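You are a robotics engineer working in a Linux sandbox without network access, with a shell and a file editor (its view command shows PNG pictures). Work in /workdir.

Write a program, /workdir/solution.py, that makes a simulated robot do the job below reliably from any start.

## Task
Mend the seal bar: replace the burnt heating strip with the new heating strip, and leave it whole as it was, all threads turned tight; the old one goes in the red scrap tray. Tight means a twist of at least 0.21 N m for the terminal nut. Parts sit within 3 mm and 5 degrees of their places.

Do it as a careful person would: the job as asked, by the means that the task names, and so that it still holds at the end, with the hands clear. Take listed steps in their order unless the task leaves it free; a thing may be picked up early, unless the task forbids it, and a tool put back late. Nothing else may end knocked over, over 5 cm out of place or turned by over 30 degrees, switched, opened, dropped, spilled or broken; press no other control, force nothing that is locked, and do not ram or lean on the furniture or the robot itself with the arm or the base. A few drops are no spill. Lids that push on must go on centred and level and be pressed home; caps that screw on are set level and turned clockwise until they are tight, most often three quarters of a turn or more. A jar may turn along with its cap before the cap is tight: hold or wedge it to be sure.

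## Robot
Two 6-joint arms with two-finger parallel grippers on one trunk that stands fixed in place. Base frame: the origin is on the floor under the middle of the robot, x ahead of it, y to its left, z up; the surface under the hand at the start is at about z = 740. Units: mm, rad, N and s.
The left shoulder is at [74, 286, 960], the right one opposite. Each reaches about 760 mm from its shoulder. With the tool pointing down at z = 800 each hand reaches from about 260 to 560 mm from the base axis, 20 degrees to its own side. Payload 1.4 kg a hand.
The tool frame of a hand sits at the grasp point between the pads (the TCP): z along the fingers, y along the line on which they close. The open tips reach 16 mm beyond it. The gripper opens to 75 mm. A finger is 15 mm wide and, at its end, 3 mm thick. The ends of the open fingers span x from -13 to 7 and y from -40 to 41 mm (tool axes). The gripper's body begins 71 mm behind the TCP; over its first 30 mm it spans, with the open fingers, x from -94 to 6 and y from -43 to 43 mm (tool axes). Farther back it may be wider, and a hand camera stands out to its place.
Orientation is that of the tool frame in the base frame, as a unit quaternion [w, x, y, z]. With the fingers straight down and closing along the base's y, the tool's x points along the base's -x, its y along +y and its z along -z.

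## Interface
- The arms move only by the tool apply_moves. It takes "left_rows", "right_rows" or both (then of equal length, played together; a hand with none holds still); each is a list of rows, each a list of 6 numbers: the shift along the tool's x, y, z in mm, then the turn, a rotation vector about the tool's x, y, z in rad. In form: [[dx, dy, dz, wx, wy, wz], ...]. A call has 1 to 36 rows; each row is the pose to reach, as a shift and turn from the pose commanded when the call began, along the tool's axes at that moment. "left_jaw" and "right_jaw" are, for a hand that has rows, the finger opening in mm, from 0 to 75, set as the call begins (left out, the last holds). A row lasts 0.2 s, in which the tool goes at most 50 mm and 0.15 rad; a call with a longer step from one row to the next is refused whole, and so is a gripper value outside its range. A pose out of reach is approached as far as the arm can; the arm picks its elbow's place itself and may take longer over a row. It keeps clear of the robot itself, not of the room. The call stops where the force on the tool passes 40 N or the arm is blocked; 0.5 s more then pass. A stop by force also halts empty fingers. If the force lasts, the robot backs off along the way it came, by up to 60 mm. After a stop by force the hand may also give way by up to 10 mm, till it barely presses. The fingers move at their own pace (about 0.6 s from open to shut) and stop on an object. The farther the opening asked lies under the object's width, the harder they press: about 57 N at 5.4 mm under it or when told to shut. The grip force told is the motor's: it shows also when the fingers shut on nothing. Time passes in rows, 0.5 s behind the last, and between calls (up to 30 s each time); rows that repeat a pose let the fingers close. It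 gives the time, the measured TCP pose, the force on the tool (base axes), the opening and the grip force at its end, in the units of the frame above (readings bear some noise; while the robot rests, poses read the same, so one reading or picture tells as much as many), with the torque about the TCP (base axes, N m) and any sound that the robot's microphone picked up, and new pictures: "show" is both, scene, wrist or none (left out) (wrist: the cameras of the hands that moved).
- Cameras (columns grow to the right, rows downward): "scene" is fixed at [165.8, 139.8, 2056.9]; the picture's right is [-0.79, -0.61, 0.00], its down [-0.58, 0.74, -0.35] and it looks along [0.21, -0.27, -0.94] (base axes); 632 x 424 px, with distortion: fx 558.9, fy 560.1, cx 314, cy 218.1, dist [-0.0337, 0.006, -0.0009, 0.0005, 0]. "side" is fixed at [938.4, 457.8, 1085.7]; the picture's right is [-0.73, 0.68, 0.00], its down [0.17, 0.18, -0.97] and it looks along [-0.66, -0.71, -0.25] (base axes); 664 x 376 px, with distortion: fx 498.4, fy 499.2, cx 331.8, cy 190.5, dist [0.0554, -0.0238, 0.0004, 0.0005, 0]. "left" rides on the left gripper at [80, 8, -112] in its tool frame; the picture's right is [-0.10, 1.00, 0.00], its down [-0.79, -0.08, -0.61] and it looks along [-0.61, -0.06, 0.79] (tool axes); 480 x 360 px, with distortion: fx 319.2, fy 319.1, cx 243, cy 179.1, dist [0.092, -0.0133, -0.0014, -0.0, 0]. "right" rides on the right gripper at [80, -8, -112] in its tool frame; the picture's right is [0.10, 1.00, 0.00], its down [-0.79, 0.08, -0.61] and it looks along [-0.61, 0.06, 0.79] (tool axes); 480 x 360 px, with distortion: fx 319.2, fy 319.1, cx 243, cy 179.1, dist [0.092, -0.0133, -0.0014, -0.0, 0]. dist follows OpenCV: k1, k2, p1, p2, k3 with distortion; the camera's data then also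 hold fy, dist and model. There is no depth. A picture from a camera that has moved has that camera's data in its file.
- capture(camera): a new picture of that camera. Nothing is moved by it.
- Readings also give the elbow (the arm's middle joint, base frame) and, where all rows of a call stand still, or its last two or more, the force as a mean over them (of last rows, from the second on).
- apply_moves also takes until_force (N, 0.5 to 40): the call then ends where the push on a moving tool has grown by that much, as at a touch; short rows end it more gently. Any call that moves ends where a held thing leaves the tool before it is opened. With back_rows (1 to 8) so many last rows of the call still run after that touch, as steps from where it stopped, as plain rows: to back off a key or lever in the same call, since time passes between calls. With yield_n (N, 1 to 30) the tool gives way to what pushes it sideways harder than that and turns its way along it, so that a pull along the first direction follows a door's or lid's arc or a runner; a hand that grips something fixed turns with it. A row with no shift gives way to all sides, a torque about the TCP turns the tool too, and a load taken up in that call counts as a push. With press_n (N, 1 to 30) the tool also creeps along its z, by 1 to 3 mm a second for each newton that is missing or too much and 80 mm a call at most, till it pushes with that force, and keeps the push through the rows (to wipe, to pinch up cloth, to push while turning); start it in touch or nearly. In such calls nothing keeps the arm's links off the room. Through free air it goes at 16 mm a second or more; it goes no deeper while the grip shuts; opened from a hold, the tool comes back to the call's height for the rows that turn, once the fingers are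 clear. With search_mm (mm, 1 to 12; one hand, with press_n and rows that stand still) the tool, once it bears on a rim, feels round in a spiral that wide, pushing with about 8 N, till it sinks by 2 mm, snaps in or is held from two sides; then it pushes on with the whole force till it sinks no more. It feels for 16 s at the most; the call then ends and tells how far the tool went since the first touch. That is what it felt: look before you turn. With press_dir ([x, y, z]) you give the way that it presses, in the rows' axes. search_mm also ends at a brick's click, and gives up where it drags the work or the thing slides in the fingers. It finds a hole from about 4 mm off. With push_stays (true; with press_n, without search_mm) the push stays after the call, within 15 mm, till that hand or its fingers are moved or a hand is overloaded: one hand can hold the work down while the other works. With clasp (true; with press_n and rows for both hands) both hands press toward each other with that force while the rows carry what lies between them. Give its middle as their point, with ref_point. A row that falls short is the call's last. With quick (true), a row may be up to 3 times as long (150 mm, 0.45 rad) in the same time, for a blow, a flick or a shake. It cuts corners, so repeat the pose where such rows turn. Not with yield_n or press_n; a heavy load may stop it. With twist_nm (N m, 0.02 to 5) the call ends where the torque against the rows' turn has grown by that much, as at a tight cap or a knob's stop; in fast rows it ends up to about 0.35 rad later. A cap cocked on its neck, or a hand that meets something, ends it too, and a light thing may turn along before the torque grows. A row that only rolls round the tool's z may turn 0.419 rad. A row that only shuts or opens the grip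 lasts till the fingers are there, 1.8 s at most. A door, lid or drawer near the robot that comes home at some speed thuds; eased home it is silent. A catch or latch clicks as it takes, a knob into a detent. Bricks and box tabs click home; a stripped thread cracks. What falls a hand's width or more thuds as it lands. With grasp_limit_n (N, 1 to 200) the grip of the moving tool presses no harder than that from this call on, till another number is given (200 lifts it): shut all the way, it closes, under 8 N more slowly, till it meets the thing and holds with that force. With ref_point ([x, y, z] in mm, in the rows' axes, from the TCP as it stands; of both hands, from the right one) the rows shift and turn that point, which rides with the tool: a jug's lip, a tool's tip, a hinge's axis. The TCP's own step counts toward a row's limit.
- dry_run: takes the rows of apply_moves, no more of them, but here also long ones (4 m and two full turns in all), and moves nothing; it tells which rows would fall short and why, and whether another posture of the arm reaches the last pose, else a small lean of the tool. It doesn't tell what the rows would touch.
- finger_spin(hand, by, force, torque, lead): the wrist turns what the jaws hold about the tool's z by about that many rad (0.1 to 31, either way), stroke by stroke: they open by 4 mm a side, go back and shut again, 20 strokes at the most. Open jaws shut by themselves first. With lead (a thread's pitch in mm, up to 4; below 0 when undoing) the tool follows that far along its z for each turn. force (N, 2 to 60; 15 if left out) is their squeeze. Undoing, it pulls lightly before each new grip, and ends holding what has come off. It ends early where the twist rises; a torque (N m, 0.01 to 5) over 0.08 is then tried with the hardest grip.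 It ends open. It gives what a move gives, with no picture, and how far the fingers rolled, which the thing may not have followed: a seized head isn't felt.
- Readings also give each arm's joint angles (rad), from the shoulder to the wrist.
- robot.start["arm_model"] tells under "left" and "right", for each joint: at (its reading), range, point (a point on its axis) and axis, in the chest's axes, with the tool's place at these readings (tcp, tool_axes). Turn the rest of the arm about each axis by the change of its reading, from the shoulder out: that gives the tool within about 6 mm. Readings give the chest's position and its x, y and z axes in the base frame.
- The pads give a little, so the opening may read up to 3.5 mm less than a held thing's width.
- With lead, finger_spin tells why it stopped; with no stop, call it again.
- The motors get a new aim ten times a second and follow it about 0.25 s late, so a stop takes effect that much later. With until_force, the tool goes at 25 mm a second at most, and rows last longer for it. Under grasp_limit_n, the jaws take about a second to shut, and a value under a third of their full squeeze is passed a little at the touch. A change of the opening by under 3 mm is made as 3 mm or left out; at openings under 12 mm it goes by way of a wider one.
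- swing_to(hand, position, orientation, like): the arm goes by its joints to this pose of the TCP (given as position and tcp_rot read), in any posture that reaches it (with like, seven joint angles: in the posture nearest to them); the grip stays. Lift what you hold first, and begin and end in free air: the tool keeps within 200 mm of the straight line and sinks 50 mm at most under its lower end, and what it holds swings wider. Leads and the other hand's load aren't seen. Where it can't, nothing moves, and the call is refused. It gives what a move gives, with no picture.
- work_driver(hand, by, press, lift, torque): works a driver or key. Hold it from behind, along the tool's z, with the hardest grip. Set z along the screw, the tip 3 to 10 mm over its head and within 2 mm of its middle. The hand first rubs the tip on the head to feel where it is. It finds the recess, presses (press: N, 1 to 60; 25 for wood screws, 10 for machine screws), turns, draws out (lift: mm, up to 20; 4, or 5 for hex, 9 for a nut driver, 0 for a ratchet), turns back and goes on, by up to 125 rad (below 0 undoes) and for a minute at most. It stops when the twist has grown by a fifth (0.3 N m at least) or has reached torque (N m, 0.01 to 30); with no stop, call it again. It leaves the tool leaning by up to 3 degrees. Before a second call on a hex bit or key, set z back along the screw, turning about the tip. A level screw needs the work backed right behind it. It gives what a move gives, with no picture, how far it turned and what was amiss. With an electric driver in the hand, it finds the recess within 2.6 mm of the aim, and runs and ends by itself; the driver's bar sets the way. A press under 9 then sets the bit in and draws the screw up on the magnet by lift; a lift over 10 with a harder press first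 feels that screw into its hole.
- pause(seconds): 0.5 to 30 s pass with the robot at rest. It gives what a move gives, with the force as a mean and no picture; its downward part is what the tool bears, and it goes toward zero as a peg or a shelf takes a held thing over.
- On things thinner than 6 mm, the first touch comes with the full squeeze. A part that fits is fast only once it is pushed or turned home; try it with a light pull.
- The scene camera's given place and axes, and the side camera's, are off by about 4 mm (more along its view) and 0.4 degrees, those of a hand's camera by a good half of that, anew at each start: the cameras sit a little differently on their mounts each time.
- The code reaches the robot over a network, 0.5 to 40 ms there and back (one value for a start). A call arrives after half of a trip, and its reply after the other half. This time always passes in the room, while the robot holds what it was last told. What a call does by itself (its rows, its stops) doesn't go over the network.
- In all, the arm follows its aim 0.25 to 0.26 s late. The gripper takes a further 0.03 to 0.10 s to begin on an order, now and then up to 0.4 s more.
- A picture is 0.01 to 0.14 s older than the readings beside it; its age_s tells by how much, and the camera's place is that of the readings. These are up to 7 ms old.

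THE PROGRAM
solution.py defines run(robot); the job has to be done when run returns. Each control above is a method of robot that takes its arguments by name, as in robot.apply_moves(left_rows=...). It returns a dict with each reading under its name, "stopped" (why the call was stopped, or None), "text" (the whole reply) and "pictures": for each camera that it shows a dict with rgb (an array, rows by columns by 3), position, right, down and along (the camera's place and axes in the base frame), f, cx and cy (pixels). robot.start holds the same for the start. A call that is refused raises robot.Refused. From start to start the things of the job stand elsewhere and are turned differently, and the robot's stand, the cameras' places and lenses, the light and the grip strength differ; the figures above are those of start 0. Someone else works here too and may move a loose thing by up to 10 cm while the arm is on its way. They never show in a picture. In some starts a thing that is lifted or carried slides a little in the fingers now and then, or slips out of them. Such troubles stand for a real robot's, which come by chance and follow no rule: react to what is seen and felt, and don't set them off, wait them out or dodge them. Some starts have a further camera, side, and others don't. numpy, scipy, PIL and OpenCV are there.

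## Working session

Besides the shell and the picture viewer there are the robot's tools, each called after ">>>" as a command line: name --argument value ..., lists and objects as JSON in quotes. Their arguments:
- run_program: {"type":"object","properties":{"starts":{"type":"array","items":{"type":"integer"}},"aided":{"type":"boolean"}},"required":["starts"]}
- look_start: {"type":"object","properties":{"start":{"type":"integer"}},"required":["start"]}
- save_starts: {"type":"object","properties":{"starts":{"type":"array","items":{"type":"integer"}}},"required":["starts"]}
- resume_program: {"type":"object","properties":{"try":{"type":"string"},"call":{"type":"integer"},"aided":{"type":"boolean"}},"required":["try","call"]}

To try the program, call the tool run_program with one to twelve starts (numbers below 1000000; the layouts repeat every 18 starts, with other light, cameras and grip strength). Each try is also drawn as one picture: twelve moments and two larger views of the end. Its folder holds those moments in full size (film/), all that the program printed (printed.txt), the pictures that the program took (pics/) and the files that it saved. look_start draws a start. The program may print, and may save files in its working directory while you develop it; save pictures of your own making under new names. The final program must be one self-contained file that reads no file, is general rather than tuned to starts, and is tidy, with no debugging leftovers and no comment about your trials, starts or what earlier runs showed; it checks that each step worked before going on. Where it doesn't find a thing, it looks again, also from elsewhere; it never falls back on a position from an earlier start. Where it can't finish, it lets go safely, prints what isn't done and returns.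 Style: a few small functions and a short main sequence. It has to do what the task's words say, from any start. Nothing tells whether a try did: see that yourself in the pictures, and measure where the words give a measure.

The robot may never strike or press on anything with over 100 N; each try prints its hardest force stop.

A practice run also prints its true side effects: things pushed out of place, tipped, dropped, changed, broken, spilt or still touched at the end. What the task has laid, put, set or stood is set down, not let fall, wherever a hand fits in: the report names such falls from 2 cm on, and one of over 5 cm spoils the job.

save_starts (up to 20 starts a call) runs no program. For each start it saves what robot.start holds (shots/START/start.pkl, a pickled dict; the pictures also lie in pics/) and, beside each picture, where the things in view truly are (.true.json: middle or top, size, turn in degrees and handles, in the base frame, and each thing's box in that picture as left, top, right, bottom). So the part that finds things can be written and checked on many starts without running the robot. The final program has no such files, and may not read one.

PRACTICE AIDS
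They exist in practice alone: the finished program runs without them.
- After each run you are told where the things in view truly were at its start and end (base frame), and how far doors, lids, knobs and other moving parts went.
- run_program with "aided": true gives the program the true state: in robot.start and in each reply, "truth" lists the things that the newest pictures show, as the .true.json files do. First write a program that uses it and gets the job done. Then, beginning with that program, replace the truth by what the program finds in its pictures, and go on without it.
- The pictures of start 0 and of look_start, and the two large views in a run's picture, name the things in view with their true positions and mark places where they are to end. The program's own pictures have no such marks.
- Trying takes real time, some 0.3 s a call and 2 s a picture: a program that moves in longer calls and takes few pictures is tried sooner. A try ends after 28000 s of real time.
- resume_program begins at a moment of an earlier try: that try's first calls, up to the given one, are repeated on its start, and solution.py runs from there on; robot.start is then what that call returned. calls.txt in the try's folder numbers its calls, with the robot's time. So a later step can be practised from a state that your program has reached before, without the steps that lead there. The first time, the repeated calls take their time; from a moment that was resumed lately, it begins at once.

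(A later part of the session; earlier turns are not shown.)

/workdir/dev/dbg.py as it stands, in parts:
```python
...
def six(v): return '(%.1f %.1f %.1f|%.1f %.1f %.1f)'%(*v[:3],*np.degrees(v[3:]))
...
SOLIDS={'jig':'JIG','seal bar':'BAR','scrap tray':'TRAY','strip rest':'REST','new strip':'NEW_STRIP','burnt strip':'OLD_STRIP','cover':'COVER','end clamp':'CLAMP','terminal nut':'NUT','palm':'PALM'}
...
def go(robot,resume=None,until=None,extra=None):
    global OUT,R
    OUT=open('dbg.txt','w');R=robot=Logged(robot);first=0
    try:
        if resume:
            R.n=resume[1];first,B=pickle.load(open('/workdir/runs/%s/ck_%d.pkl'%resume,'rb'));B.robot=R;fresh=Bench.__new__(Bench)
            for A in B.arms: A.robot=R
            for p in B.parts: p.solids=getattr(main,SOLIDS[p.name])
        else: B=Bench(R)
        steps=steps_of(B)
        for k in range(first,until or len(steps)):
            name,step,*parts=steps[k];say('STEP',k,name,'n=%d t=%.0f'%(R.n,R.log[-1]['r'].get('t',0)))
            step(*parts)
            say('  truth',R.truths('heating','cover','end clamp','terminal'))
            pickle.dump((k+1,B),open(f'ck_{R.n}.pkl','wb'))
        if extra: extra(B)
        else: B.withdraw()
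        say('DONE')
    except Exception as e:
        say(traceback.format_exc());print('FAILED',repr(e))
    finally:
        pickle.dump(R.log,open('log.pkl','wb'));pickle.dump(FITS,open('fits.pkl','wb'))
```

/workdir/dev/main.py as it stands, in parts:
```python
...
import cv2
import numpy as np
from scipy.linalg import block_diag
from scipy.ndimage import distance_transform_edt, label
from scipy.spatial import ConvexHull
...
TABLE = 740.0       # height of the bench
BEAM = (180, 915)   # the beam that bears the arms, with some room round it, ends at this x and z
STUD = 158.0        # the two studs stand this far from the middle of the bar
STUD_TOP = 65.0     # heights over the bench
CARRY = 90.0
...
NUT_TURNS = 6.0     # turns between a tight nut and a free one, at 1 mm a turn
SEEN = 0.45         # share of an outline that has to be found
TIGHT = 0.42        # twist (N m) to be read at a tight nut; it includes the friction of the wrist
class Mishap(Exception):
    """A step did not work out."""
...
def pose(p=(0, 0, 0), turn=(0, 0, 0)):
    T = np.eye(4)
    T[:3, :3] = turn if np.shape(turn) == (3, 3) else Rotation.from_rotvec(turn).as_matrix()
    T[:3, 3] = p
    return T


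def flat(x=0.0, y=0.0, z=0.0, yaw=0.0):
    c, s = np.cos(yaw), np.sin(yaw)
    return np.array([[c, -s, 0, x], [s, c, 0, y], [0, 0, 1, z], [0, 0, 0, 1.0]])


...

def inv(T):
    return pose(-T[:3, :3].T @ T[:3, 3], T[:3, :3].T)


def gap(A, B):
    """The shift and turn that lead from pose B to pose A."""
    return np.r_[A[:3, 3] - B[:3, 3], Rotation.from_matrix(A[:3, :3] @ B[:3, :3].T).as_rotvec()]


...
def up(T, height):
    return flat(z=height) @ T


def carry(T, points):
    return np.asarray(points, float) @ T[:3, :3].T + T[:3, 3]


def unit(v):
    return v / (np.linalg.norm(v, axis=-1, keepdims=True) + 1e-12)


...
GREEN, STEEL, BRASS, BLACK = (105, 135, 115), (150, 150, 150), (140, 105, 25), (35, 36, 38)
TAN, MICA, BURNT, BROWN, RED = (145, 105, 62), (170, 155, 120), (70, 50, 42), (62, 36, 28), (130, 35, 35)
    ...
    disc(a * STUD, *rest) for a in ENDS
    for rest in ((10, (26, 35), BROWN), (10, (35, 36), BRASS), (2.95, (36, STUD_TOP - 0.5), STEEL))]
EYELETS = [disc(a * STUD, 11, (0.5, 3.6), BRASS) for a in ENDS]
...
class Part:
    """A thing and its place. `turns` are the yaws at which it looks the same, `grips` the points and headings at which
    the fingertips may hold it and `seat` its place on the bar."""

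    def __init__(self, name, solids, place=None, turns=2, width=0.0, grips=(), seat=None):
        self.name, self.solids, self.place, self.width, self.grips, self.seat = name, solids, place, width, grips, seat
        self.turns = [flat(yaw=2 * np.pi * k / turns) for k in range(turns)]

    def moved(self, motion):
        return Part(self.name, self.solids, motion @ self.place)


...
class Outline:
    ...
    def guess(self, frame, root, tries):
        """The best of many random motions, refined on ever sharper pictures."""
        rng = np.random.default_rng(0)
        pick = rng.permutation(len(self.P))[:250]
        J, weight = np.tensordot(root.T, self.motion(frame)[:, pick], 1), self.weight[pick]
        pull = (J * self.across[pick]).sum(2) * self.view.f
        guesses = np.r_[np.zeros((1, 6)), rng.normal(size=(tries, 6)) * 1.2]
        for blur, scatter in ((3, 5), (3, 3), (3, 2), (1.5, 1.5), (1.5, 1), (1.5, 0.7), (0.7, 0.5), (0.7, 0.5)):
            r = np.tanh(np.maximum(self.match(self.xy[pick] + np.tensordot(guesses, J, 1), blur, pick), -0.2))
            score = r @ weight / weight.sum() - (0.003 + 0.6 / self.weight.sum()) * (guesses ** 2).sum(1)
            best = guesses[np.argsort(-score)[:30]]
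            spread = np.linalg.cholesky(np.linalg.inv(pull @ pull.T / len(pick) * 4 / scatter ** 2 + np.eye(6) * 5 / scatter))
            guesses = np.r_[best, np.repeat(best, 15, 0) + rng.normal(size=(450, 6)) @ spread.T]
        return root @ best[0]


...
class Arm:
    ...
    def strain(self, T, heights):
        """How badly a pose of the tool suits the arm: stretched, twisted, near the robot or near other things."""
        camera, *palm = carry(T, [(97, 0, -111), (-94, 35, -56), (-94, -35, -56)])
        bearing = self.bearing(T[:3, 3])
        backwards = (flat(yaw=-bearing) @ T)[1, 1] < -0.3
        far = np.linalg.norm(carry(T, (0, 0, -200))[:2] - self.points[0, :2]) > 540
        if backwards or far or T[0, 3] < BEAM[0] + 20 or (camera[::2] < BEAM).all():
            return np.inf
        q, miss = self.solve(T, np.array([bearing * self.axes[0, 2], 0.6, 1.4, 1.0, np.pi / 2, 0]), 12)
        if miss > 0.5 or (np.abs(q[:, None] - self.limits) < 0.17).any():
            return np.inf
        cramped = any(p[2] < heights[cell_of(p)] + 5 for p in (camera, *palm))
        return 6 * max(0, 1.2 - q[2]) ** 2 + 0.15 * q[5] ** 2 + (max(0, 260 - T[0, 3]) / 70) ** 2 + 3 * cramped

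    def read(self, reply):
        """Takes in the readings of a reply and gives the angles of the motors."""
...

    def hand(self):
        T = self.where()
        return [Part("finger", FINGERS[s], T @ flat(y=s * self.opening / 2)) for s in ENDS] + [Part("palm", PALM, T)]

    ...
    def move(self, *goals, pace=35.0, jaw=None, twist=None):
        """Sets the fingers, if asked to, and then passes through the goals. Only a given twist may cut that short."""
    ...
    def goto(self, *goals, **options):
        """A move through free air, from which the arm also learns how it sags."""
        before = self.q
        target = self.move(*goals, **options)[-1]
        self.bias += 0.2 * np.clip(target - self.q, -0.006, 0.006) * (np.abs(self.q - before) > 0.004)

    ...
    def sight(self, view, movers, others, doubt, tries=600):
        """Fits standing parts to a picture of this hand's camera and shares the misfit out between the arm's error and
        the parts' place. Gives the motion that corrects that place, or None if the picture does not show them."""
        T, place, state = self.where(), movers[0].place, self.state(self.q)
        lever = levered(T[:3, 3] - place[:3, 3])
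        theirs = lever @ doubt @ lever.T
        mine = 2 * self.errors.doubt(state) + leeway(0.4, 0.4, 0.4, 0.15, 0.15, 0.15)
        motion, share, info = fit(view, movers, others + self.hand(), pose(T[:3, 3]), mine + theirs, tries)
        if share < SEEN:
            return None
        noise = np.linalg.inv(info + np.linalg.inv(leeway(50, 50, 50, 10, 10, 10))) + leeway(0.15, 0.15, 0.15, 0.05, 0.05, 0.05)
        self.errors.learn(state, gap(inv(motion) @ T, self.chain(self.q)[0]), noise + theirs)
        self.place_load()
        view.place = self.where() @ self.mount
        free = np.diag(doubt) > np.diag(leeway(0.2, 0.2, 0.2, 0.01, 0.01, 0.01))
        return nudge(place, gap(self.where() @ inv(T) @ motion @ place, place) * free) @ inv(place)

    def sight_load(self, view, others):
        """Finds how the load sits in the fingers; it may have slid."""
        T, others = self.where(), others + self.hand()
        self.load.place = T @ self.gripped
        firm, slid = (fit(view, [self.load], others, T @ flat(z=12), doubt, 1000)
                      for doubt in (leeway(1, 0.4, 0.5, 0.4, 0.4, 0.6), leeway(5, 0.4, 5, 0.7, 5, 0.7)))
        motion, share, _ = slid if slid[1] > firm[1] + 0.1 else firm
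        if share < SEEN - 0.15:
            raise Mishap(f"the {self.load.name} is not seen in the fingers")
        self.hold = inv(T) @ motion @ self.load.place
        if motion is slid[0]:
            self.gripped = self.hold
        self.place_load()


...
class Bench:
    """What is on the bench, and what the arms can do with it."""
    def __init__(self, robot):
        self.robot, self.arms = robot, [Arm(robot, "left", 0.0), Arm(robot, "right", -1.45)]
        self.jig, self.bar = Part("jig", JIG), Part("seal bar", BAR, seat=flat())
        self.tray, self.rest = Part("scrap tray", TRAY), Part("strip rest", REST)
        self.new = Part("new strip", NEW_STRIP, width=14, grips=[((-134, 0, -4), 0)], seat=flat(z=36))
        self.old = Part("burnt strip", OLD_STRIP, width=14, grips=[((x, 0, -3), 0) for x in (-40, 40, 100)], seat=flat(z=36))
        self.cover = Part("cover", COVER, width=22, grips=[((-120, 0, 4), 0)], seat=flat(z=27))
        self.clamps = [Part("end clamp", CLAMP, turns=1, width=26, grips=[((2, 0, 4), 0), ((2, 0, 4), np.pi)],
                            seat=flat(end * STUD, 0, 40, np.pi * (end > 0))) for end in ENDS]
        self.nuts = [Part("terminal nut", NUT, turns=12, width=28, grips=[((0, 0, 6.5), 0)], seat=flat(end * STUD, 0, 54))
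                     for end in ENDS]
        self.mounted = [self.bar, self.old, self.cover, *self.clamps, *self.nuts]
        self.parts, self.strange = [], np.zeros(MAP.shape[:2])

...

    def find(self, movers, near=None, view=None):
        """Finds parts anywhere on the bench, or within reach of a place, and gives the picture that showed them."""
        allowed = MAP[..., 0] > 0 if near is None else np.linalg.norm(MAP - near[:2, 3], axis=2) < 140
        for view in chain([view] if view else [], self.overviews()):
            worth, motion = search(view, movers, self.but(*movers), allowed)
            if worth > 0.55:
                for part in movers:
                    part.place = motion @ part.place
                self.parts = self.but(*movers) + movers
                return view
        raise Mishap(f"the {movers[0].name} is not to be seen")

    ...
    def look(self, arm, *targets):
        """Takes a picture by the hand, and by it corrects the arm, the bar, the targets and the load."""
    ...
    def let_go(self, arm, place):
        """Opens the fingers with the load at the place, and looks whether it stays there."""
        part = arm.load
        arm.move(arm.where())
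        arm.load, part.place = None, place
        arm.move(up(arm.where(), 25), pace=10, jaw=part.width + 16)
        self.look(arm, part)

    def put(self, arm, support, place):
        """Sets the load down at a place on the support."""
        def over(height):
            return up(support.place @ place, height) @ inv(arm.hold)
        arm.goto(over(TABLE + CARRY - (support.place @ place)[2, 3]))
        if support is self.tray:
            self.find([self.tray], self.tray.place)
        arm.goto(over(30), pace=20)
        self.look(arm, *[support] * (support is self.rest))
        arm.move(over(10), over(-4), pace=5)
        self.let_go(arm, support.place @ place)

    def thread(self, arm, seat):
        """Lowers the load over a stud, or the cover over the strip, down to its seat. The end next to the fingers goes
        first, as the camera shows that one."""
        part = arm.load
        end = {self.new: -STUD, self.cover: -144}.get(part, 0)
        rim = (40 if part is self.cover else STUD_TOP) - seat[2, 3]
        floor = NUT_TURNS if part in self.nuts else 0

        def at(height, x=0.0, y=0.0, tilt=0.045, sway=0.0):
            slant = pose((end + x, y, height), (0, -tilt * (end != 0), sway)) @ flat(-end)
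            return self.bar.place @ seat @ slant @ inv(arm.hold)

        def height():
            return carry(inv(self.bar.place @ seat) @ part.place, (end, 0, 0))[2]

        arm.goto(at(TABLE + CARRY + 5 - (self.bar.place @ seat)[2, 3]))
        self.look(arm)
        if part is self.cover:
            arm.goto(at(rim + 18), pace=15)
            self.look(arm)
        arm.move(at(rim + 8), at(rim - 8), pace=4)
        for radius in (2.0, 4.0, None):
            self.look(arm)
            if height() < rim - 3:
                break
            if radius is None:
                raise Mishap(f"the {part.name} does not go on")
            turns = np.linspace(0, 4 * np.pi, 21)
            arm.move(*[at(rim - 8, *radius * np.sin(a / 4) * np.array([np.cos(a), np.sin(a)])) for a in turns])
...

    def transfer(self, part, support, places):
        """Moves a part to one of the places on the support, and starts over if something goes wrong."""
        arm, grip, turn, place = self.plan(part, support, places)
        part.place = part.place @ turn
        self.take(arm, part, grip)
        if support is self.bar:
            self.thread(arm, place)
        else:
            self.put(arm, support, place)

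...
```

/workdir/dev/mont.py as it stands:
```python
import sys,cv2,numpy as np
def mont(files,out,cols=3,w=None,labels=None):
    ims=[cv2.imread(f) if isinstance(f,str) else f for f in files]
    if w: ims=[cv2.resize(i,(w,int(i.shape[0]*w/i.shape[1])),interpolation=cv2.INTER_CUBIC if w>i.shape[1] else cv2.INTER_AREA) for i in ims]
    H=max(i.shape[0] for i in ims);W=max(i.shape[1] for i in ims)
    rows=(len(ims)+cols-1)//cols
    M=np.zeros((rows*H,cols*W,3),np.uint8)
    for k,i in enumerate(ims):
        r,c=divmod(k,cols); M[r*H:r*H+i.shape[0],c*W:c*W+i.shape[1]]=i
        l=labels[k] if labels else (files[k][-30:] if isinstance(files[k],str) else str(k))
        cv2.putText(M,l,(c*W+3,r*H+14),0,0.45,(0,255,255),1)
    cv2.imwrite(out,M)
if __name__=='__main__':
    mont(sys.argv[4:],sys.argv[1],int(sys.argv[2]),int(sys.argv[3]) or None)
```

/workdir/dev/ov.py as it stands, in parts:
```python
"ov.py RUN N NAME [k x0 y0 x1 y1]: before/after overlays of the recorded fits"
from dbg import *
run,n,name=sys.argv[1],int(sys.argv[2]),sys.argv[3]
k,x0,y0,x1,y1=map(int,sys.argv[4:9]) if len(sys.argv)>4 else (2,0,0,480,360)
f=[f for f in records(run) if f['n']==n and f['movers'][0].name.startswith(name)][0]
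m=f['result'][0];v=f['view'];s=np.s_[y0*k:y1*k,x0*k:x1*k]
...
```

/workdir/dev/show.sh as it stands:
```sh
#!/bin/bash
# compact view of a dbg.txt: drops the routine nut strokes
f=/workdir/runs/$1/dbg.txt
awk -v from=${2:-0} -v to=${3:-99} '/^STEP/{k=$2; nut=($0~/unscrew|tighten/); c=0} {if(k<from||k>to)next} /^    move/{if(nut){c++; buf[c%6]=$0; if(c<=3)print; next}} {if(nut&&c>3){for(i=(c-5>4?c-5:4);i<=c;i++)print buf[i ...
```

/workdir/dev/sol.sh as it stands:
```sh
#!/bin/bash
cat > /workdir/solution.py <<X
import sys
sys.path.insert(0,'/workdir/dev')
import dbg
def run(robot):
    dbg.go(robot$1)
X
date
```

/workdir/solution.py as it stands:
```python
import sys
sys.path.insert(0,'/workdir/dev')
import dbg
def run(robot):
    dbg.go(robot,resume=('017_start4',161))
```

View /workdir/view/a.png

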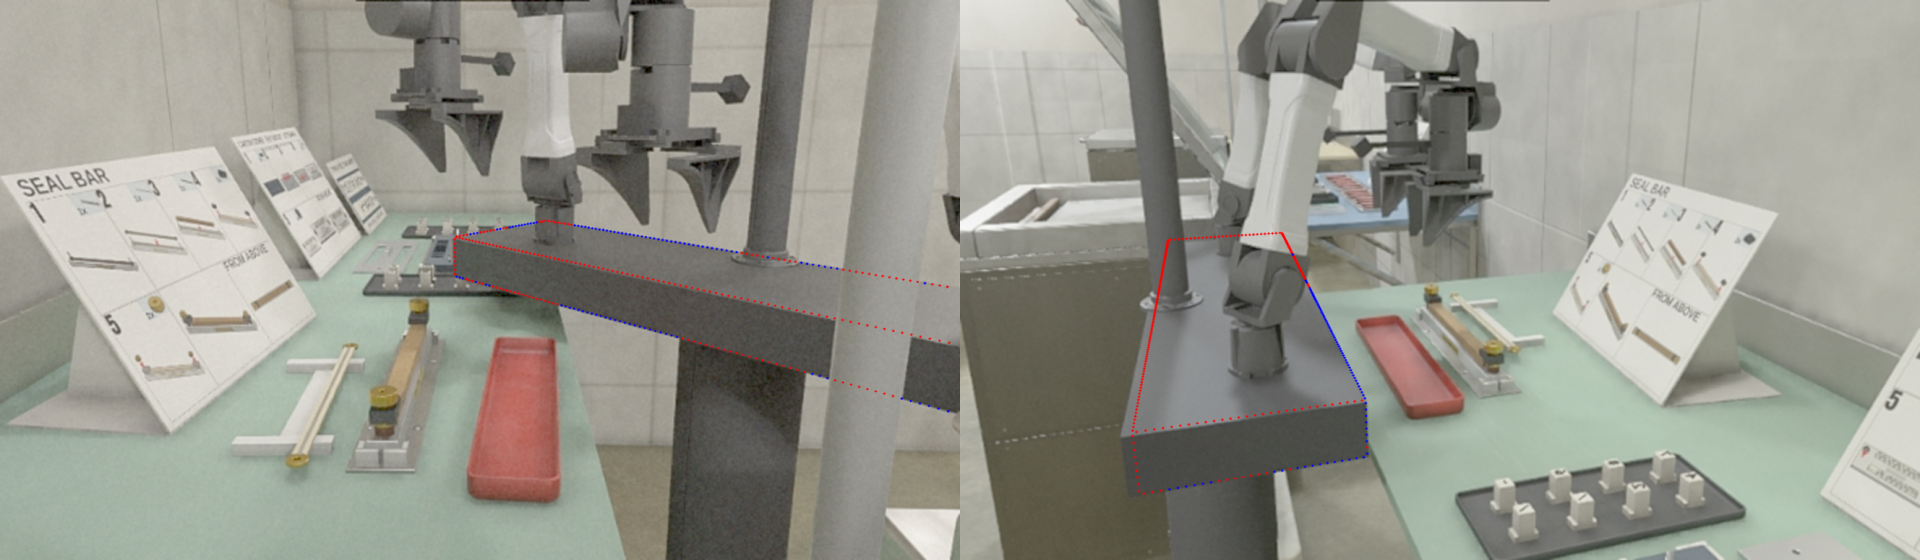

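```bash
cd /workdir && python - <<'E'
s=open('dev/main.py').read()
s=s.replace("BEAM = (180, 915)   #","BEAM = (185, 880)   #")
s=s.replace('''        camera, *palm = carry(T, [(97, 0, -111), (-94, 35, -56), (-94, -35, -56)])
''','''        corners = carry(T, [(97, 0, -111), (6, 50, -70), (6, -50, -70), (-94, 35, -56), (-94, -35, -56)])
''')
s=s.replace("T[0, 3] < BEAM[0] + 20 or (camera[::2] < BEAM).all():","T[0, 3] < BEAM[0] + 15 or (corners[:, ::2] < BEAM).all(1).any():")
s=s.replace("for p in (camera, *palm))","for p in corners)")
s=s.replace('''    def hand(self):
''','''    def holding(self, place, z=0.0, x=0.0, y=0.0, tilt=0.0, sway=0.0):
        """The pose of the tool that has the load at a place, shifted along that place's axes and turned about its tail."""
        return place @ pose((x - self.load.tail, y, z), (0, -tilt, sway)) @ flat(self.load.tail) @ inv(self.hold)

    def hand(self):
''')
s=s.replace('''    the fingertips may hold it and `seat` its place on the bar."""

    def __init__(self, name, solids, place=None, turns=2, width=0.0, grips=(), seat=None):
        self.name, self.solids, self.place, self.width, self.grips, self.seat = name, solids, place, width, grips, seat
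''','''    the fingertips may hold it, `seat` its place on the bar and `tail` the distance to the end of a long part."""

    def __init__(self, name, solids, place=None, turns=2, width=0.0, grips=(), seat=None, tail=0.0):
        self.name, self.solids, self.place = name, solids, place
        self.width, self.grips, self.seat, self.tail = width, grips, seat, tail
''')
s=s.replace("grips=[((-134, 0, -4), 0)], seat=flat(z=36))","grips=[((-134, 0, -4), 0)], seat=flat(z=36), tail=STUD)")
s=s.replace("for x in (-40, 40, 100)], seat=flat(z=36))","for x in (-40, 40, 100)],\n                        seat=flat(z=36), tail=STUD)")
s=s.replace("grips=[((-120, 0, 4), 0)], seat=flat(z=27))","grips=[((-120, 0, 4), 0)], seat=flat(z=27), tail=144)")
a=s.index("    def put(self");b=s.index("    def transfer(self")
s=s[:a]+'''    def put(self, arm, support, place):
        """Sets the load down at a place on the support. What has to end under the beam is slid there, tail first."""
        def over(height, slid=1.0):
            goal = support.place @ place
            way = max(0, BEAM[0] + 15 - carry(goal, (-arm.load.tail, 0, 0))[0]) / max(goal[0, 0], 0.5)
            return arm.holding(goal, height, way * (1 - slid), tilt=0.08 * (way > 0 and height > 10))

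        arm.goto(over(TABLE + CARRY - (support.place @ place)[2, 3], 0))
        if support is self.tray:
            self.find([self.tray], self.tray.place, least=0.4)
            arm.goto(over(CARRY - 5, 0), over(16, 0), over(16), pace=15)
        else:
            arm.goto(over(30), pace=20)
        self.look(arm, *[support] * (support is self.rest))
        arm.move(over(10), over(-4), pace=5)
        self.let_go(arm, support.place @ place)

    def thread(self, arm, seat):
        """Lowers the load over a stud, or the cover over the strip, down to its seat. The tail goes first, as the
        camera shows that end."""
        part = arm.load
        rim = (40 if part is self.cover else STUD_TOP) - seat[2, 3]
        floor = NUT_TURNS if part in self.nuts else 0

        def at(height, x=0.0, y=0.0, tilt=0.045, sway=0.0):
            return arm.holding(self.bar.place @ seat, height, x, y, tilt * (part.tail > 0), sway)

        def height():
            return carry(inv(self.bar.place @ seat) @ part.place, (-part.tail, 0, 0))[2]

        arm.goto(at(TABLE + CARRY + 5 - (self.bar.place @ seat)[2, 3]))
        self.look(arm)
        if part is self.cover:
            arm.goto(at(rim + 18), pace=15)
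            self.look(arm)
        arm.move(at(rim + 8), at(rim - 8), pace=4)
        for radius in (2.0, 4.0, None):
            self.look(arm)
            if height() < rim - 3:
                break
            if radius is None:
                raise Mishap(f"the {part.name} does not go on")
            turns = np.linspace(0, 4 * np.pi, 21)
            arm.move(*[at(rim - 8, *radius * np.sin(a / 4) * np.array([np.cos(a), np.sin(a)])) for a in turns])
        if part.tail:
            steps = np.linspace(0, 1, 25)
            arm.move(*[at((rim - 8) * (1 - k) - 2 * k, tilt=0.045 - 0.06 * k, sway=0.02 * np.sin(np.pi * k ** 2) * np.sin(24 * k)) for k in steps])
        else:
            arm.move(at(floor - 3), pace=5)
        if height() > floor + 3.5:
            raise Mishap(f"the {part.name} does not go down")
        self.mounted.append(part)
        self.let_go(arm, up(self.bar.place @ seat, floor))

'''+s[b:]
s=s.replace("def find(self, movers, near=None, view=None):","def find(self, movers, near=None, view=None, least=0.55):").replace("if worth > 0.55:","if worth > least:")
open('dev/main.py','w').write(s)
s=open('dev/dbg.py').read()
s=s.replace('''            for p in B.parts: p.solids=getattr(main,SOLIDS[p.name])''','''            F=Bench(type('X',(),dict(start=pickle.load(open('/workdir/shots/0/start.pkl','rb')))))
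            def allparts(b): return [b.jig,b.bar,b.tray,b.rest,b.new,b.old,b.cover,*b.clamps,*b.nuts]
            for p,f in zip(allparts(B),allparts(F)): p.__dict__.update({k:v for k,v in f.__dict__.items() if k!='place'})
            for o,f in [(B,F),*zip(B.arms,F.arms)]: o.__dict__.update({k:v for k,v in f.__dict__.items() if k not in o.__dict__})''')
open('dev/dbg.py','w').write(s)
E
dev/sol.sh ",resume=('018_start4',177)"
```

```text
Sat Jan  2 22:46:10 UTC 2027
```

>>> resume_program --try "018_start4" --call 177 --aided true

```text
start 4: the program ran to its end; ended at 491 s after 17 calls; force stops 0; side effects: none; picture: runs/019_start4/film.png
truly, at the start (base frame, mm): new heating strip middle [443.0, -176.0, 756.0], turned -134.0 degrees; non-stick cover middle [368.0, -135.0, 775.0], turned -135.0 degrees; end clamp middle [475.0, -29.0, 787.0], turned -135.0 degrees; end clamp middle [262.0, -242.0, 787.0], turned 45.0 degrees; terminal nut middle [480.0, -23.0, 802.0], turned -135.0 degrees; terminal nut middle [257.0, -247.0, 802.0], turned -135.0 degrees; scrap top [215.0, -108.0, 744.0], turned -142.0 degrees; seal bar middle [368.0, -135.0, 775.0], turned -135.0 degrees; red scrap tray middle [215.0, -108.0, 752.0], turned -142.0 degrees; strip rest middle [461.0, -194.0, 747.0], turned -134.0 degrees; leaflet middle [606.0, -345.0, 873.0], turned -132.0 degrees; figure seven type block middle [104.0, -525.0, 761.0], turned -135.0 degrees; type tray middle [16.0, -473.0, 746.0], turned -135.0 degrees; figure two type block middle [22.0, -514.0, 761.0], turned -135.0 degrees; figure four type block middle [68.0, -561.0, 761.0], turned -135.0 degrees
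truly, at the end (base frame, mm): new heating strip middle [443.0, -176.0, 756.0], turned -134.0 degrees; non-stick cover middle [480.0, -209.0, 762.0], turned -133.0 degrees; end clamp middle [375.0, 70.0, 747.0], turned -135.0 degrees; end clamp middle [263.0, -403.0, 747.0], turned -45.0 degrees; terminal nut middle [438.0, 43.0, 748.0], turned -165.0 degrees; terminal nut middle [287.0, -342.0, 748.0], turned 179.0 degrees; burnt heating strip middle [218.0, -110.0, 746.0], turned -141.0 degrees; scrap top [215.0, -107.0, 744.0], turned -142.0 degrees; red scrap tray middle [215.0, -107.0, 752.0], turned -142.0 degrees; seal bar middle [369.0, -135.0, 775.0], turned -135.0 degrees; strip rest middle [461.0, -194.0, 747.0], turned -134.0 degrees; leaflet middle [606.0, -345.0, 873.0], turned -132.0 degrees
FAILED Mishap('the burnt strip is not seen at its place')
```

```bash
cd /workdir; dev/show.sh 019_start4 | grep -v truth | head -14;  python dev/mont.py view/a.png 2 800 $(ls runs/019_start4/ov_* | tail -2) 
```

```text
STEP 8 scrap the burnt strip n=177 t=469
  plan 0.1s right lean 12 grip [97.   0.  11.4] to [ 225.9 -105.3  745. ] 38
  look 180  | jig 0.54 arm(-0.2 0.8 -0.1|0.1 0.0 0.3) | seal bar 0.31 | burnt str 0.81 0.7 -0.9 0.0 -0.3°
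  look 182  | jig 0.70 arm(1.0 -0.9 0.1|-0.1 -0.2 0.1) | seal bar 0.67 -0.2 0.2 0.0 -0.2° | burnt str 0.83 0.3 -0.3 0.0 0.4°
    move 183 r (-1.7 -0.5 -2.2|-0.3 0.6 -0.0) F [ 0.9  0.7 -0.2] M -0.03 jaw 29.8
    move 184 r  F [-0.6 -0.6  0.8] M -0.02 jaw 13.0
    move 185 r (0.0 0.6 -1.0|0.2 -0.2 0.1) F [-2.2 -1.  -2.5] M 0.00 jaw 13.0
  look 186  | jig 0.86 arm(-0.1 -0.4 -0.6|-0.1 0.1 -0.1) | load 0.79 0.83 (-0.4 0.1 0.1|-0.0 -0.2 -0.1) at [ 0.1 -0.4 87.9]
  search scrap tray 0.57 [ 226.  -105.2  740. ] 38.7
    move 189 r (1.1 1.7 0.7|0.4 -0.2 -0.1) F [ 2.3  0.8 -1.1] M 0.03 jaw 13.0
  look 190  | jig 0.43 | seal bar 0.36 | load 0.59 0.60 (-0.3 0.1 0.0|0.0 -0.2 0.1)
    move 191 r (0.1 -0.4 11.2|-0.1 0.1 0.1) F [-2.3 -2.2 11.3] M -0.05 jaw 13.0
  look 194  | jig 0.43 | seal bar 0.56 0.0 -1.5 -0.0 -0.2° | burnt str 0.36
Traceback (most recent call last):
```

View /workdir/view/a.png

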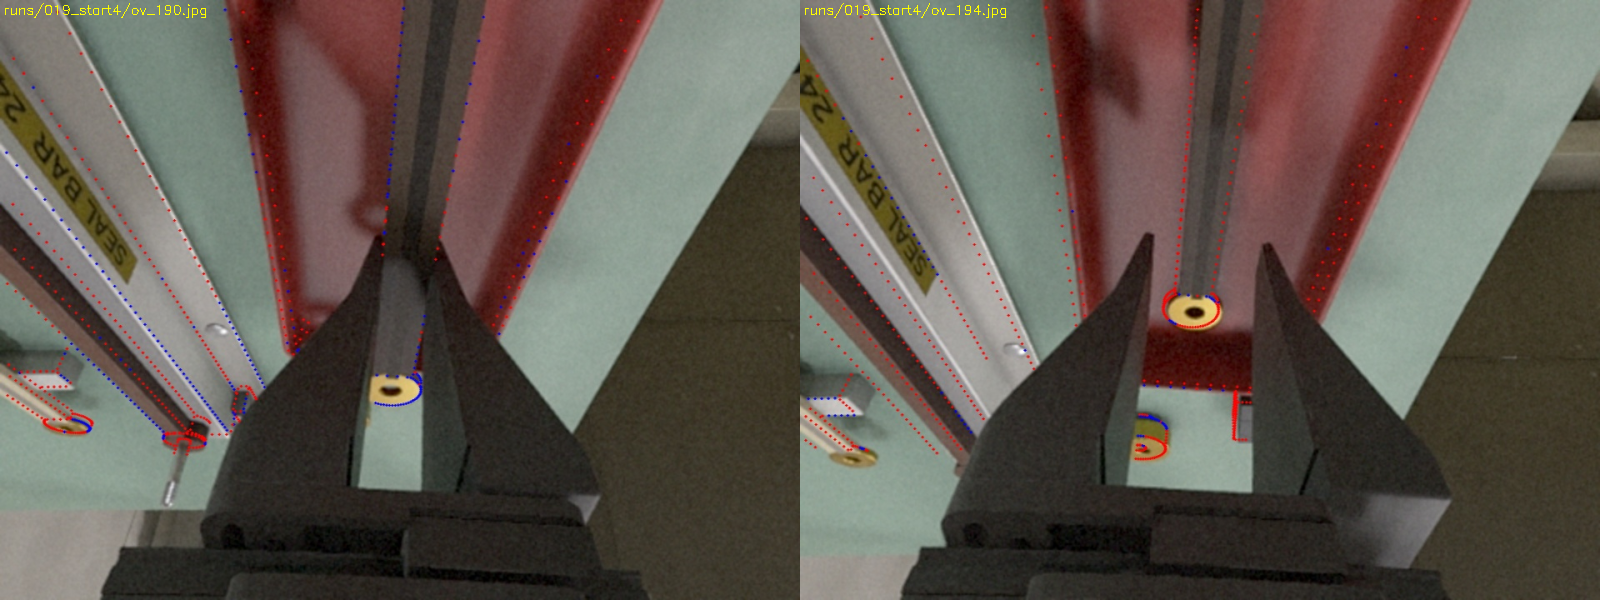

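```bash
cd /workdir/dev && python ov.py 019_start4 190 jig 4 0 0 240 320; cp ../view/a.png ../view/b.png;  python ov.py 019_start4 180 jig 2 
```

```text
0.4275351433166632 (1.1 2.7 0.9|0.7 -0.0 -0.0) prior (2.6 2.8 2.2|0.6 0.6 0.6)Traceback (most recent call last):
  File "/workdir/dev/ov.py", line 4, in <module>
    k,x0,y0,x1,y1=map(int,sys.argv[4:9]) if len(sys.argv)>4 else (2,0,0,480,360)
    ^^^^^^^^^^^^^
ValueError: not enough values to unpack (expected 5, got 1)
```

View /workdir/view/b.png

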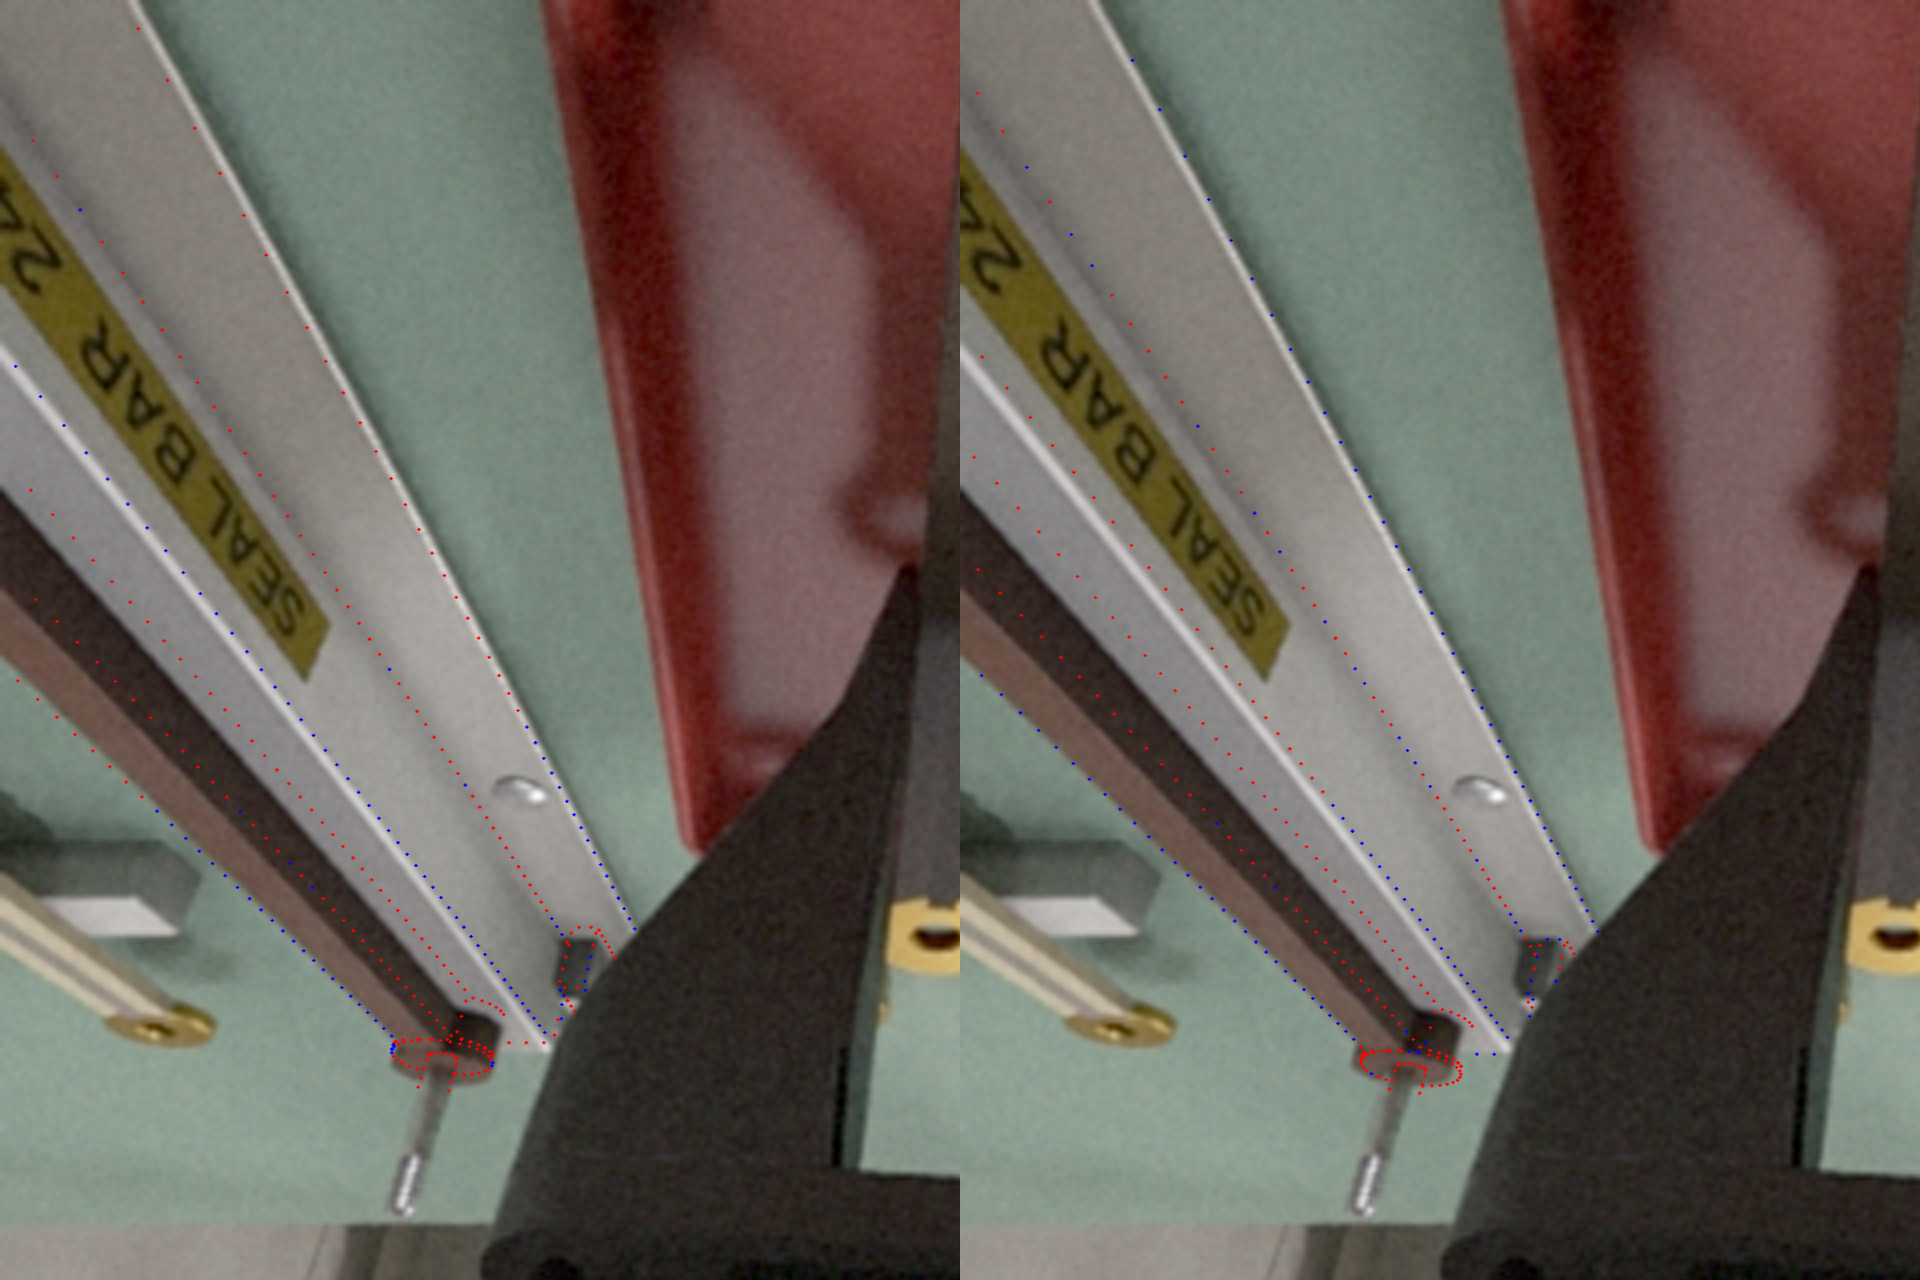

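```bash
cd /workdir && python - <<'E'
s=open('dev/main.py').read()
s=s.replace("SEEN = 0.45 ","SEEN = 0.33 ").replace("share < SEEN - 0.15","share < SEEN")
s=s.replace("for rest in ((10, (26, 35), BROWN), (10, (35, 36), BRASS), (2.95","for rest in ((10, (26, 36), BROWN), (2.95")
open('dev/main.py','w').write(s)
E
dev/sol.sh ",resume=('018_start4',177)"
```

```text
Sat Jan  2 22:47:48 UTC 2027
```

>>> resume_program --try "018_start4" --call 177 --aided true

```text
start 4: the program ran to its end; ended at 512 s after 31 calls; force stops 0; side effects: sb strip is still touched; picture: runs/020_start4/film.png
truly, at the start (base frame, mm): new heating strip middle [443.0, -176.0, 756.0], turned -134.0 degrees; non-stick cover middle [368.0, -135.0, 775.0], turned -135.0 degrees; end clamp middle [475.0, -29.0, 787.0], turned -135.0 degrees; end clamp middle [262.0, -242.0, 787.0], turned 45.0 degrees; terminal nut middle [480.0, -23.0, 802.0], turned -135.0 degrees; terminal nut middle [257.0, -247.0, 802.0], turned -135.0 degrees; scrap top [215.0, -108.0, 744.0], turned -142.0 degrees; seal bar middle [368.0, -135.0, 775.0], turned -135.0 degrees; red scrap tray middle [215.0, -108.0, 752.0], turned -142.0 degrees; strip rest middle [461.0, -194.0, 747.0], turned -134.0 degrees; leaflet middle [606.0, -345.0, 873.0], turned -132.0 degrees; figure seven type block middle [104.0, -525.0, 761.0], turned -135.0 degrees; type tray middle [16.0, -473.0, 746.0], turned -135.0 degrees; figure two type block middle [22.0, -514.0, 761.0], turned -135.0 degrees; figure four type block middle [68.0, -561.0, 761.0], turned -135.0 degrees
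truly, at the end (base frame, mm): new heating strip middle [401.0, -101.0, 796.0], turned -135.0 degrees; non-stick cover middle [480.0, -209.0, 762.0], turned -133.0 degrees; end clamp middle [375.0, 70.0, 747.0], turned -135.0 degrees; end clamp middle [263.0, -403.0, 747.0], turned -45.0 degrees; terminal nut middle [438.0, 43.0, 748.0], turned -165.0 degrees; terminal nut middle [287.0, -342.0, 748.0], turned 179.0 degrees; burnt heating strip middle [217.0, -108.0, 746.0], turned -142.0 degrees; scrap top [215.0, -108.0, 744.0], turned -142.0 degrees; seal bar middle [369.0, -135.0, 775.0], turned -135.0 degrees; red scrap tray middle [215.0, -108.0, 752.0], turned -142.0 degrees; strip rest middle [461.0, -194.0, 747.0], turned -134.0 degrees; leaflet middle [606.0, -345.0, 873.0], turned -132.0 degrees; type tray middle [16.0, -473.0, 746.0], turned -135.0 degrees
FAILED Mishap('the new strip does not go down')
```

```bash
cd /workdir; dev/show.sh 020_start4 9 | grep -v truth | head -14;  python dev/mont.py view/a.png 3 640 $(ls runs/020_start4/ov_* | tail -5) runs/020_start4/film/11*
```

```text
STEP 9 fit the new strip n=194 t=0
  plan 0.0s right lean 0 grip [-135.2    0.    10.7] to [ 380.7 -132.7  776. ] 45
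  look 197  | jig 0.75 arm(0.2 0.5 0.8|0.0 -0.1 -0.1) | seal bar 0.72 0.3 -0.2 0.0 -0.0° | new strip 0.88 0.2 -0.6 0.0 -0.0°
  look 199  | jig 0.74 arm(0.1 -0.5 -0.0|-0.2 -0.1 -0.0) | seal bar 0.61 0.1 -0.1 0.0 -0.0° | new strip 0.87 -0.2 -0.1 0.0 0.0°
    move 200 r (-0.6 -0.4 -0.4|-0.0 0.1 0.0) F [-0.1  0.9  1.7] M 0.04 jaw 30.1
    move 201 r  F [-0.9  0.4  1.1] M 0.01 jaw 13.0
    move 202 r (-1.1 -1.0 -0.4|-0.1 0.6 -0.1) F [-0.5  0.6 -2.6] M -0.03 jaw 13.0
  look 203  | jig 0.82 arm(-0.1 0.1 -0.0|0.0 0.0 -0.1) | seal bar 0.55 0.1 -0.2 0.0 0.0° | load 0.49 0.56 (-0.0 0.1 0.1|-0.0 -0.0 0.2)
  look 205  | jig 0.88 arm(-0.5 -0.2 -0.4|-0.0 0.1 0.1) | load 0.71 0.73 (-0.1 0.0 -0.1|-0.0 0.0 0.1) at [-83.9  10.3  92. ] far [138.   -3.8 101.9]
    move 206 r (-1.3 0.3 -0.1|-0.1 0.5 -0.1) F [0.4 0.7 0.8] M 0.02 jaw 13.0
  look 207  | jig 0.92 arm(0.4 -0.5 -0.1|-0.1 -0.1 0.1) | load 0.66 0.65 (-0.2 -0.0 -0.1|-0.0 0.0 0.1) at [-83.4  10.2  54.2] far [138.6  -5.2  65.4]
    move 208 r (6.4 3.7 6.5|0.7 -1.1 0.2) F [-2.3 -1.4  6.1] M 0.00 jaw 13.0
Traceback (most recent call last):
  File "/workdir/dev/dbg.py", line 113, in go
```

View /workdir/view/a.png

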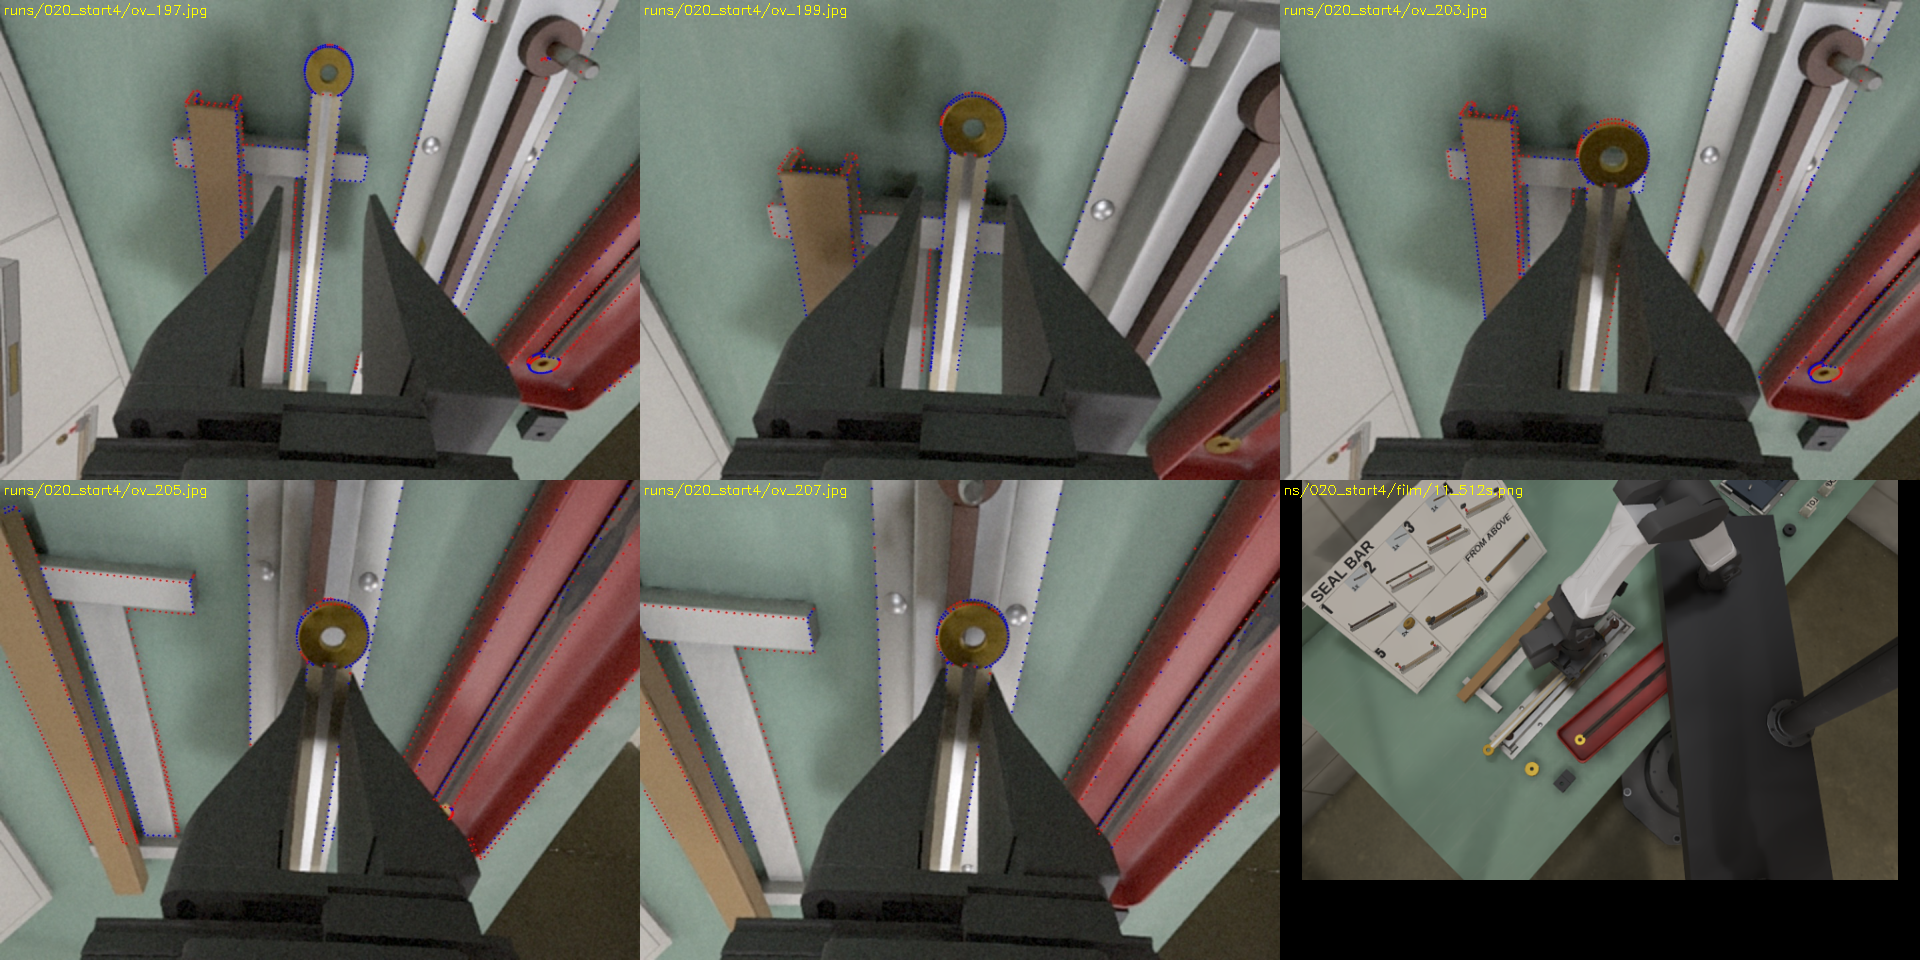

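```bash
cd /workdir && python - <<'E'
s=open('dev/main.py').read()
s=s.replace('''def inv(T):
    return pose(-T[:3, :3].T @ T[:3, 3], T[:3, :3].T)


''','')
s=s.replace("import numpy as np\n","import numpy as np\nfrom numpy.linalg import inv, norm\n")
s=s.replace("np.linalg.inv(","inv(").replace("np.linalg.norm(","norm(")
open('dev/main.py','w').write(s)
E
cd dev; python - <<'E'
from dbg import *
for run,n in ('018_start4',177),('020_start4',194):
    k,B=pickle.load(open(f'../runs/{run}/ck_{n}.pkl','rb'))
    print([(p.name,round(np.linalg.det(p.place),5)) for p in B.parts],[np.linalg.det(a.mount) for a in B.arms])
    for p in B.parts: p.place[:3,:3]=Rotation.from_matrix(p.place[:3,:3]).as_matrix()
    print(six(gap(B.bar.place,B.jig.place)))
    pickle.dump((k,B),open(f'../runs/{run}/ck_{n}.pkl','wb'))
E
./sol.sh ",resume=('020_start4',194)"
```

```text
[('jig', np.float64(1.0)), ('seal bar', np.float64(0.99961)), ('burnt strip', np.float64(0.99961)), ('cover', np.float64(1.0)), ('end clamp', np.float64(1.0)), ('end clamp', np.float64(1.0)), ('terminal nut', np.float64(1.0)), ('terminal nut', np.float64(1.0)), ('scrap tray', np.float64(1.0)), ('new strip', np.float64(1.0)), ('strip rest', np.float64(1.0))] [np.float64(0.9999999999999999), np.float64(1.0000000000000018)]
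(0.5 -0.1 -0.0|0.0 0.0 0.3)
[('jig', np.float64(1.0)), ('seal bar', np.float64(0.96918)), ('burnt strip', np.float64(1.0)), ('cover', np.float64(1.0)), ('end clamp', np.float64(1.0)), ('end clamp', np.float64(1.0)), ('terminal nut', np.float64(1.0)), ('terminal nut', np.float64(1.0)), ('new strip', np.float64(1.0)), ('strip rest', np.float64(1.0)), ('scrap tray', np.float64(1.0))] [np.float64(0.9999999999999999), np.float64(1.0000000000000018)]
(1.7 -0.6 0.0|-0.0 -0.0 0.1)
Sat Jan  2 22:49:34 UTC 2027
```

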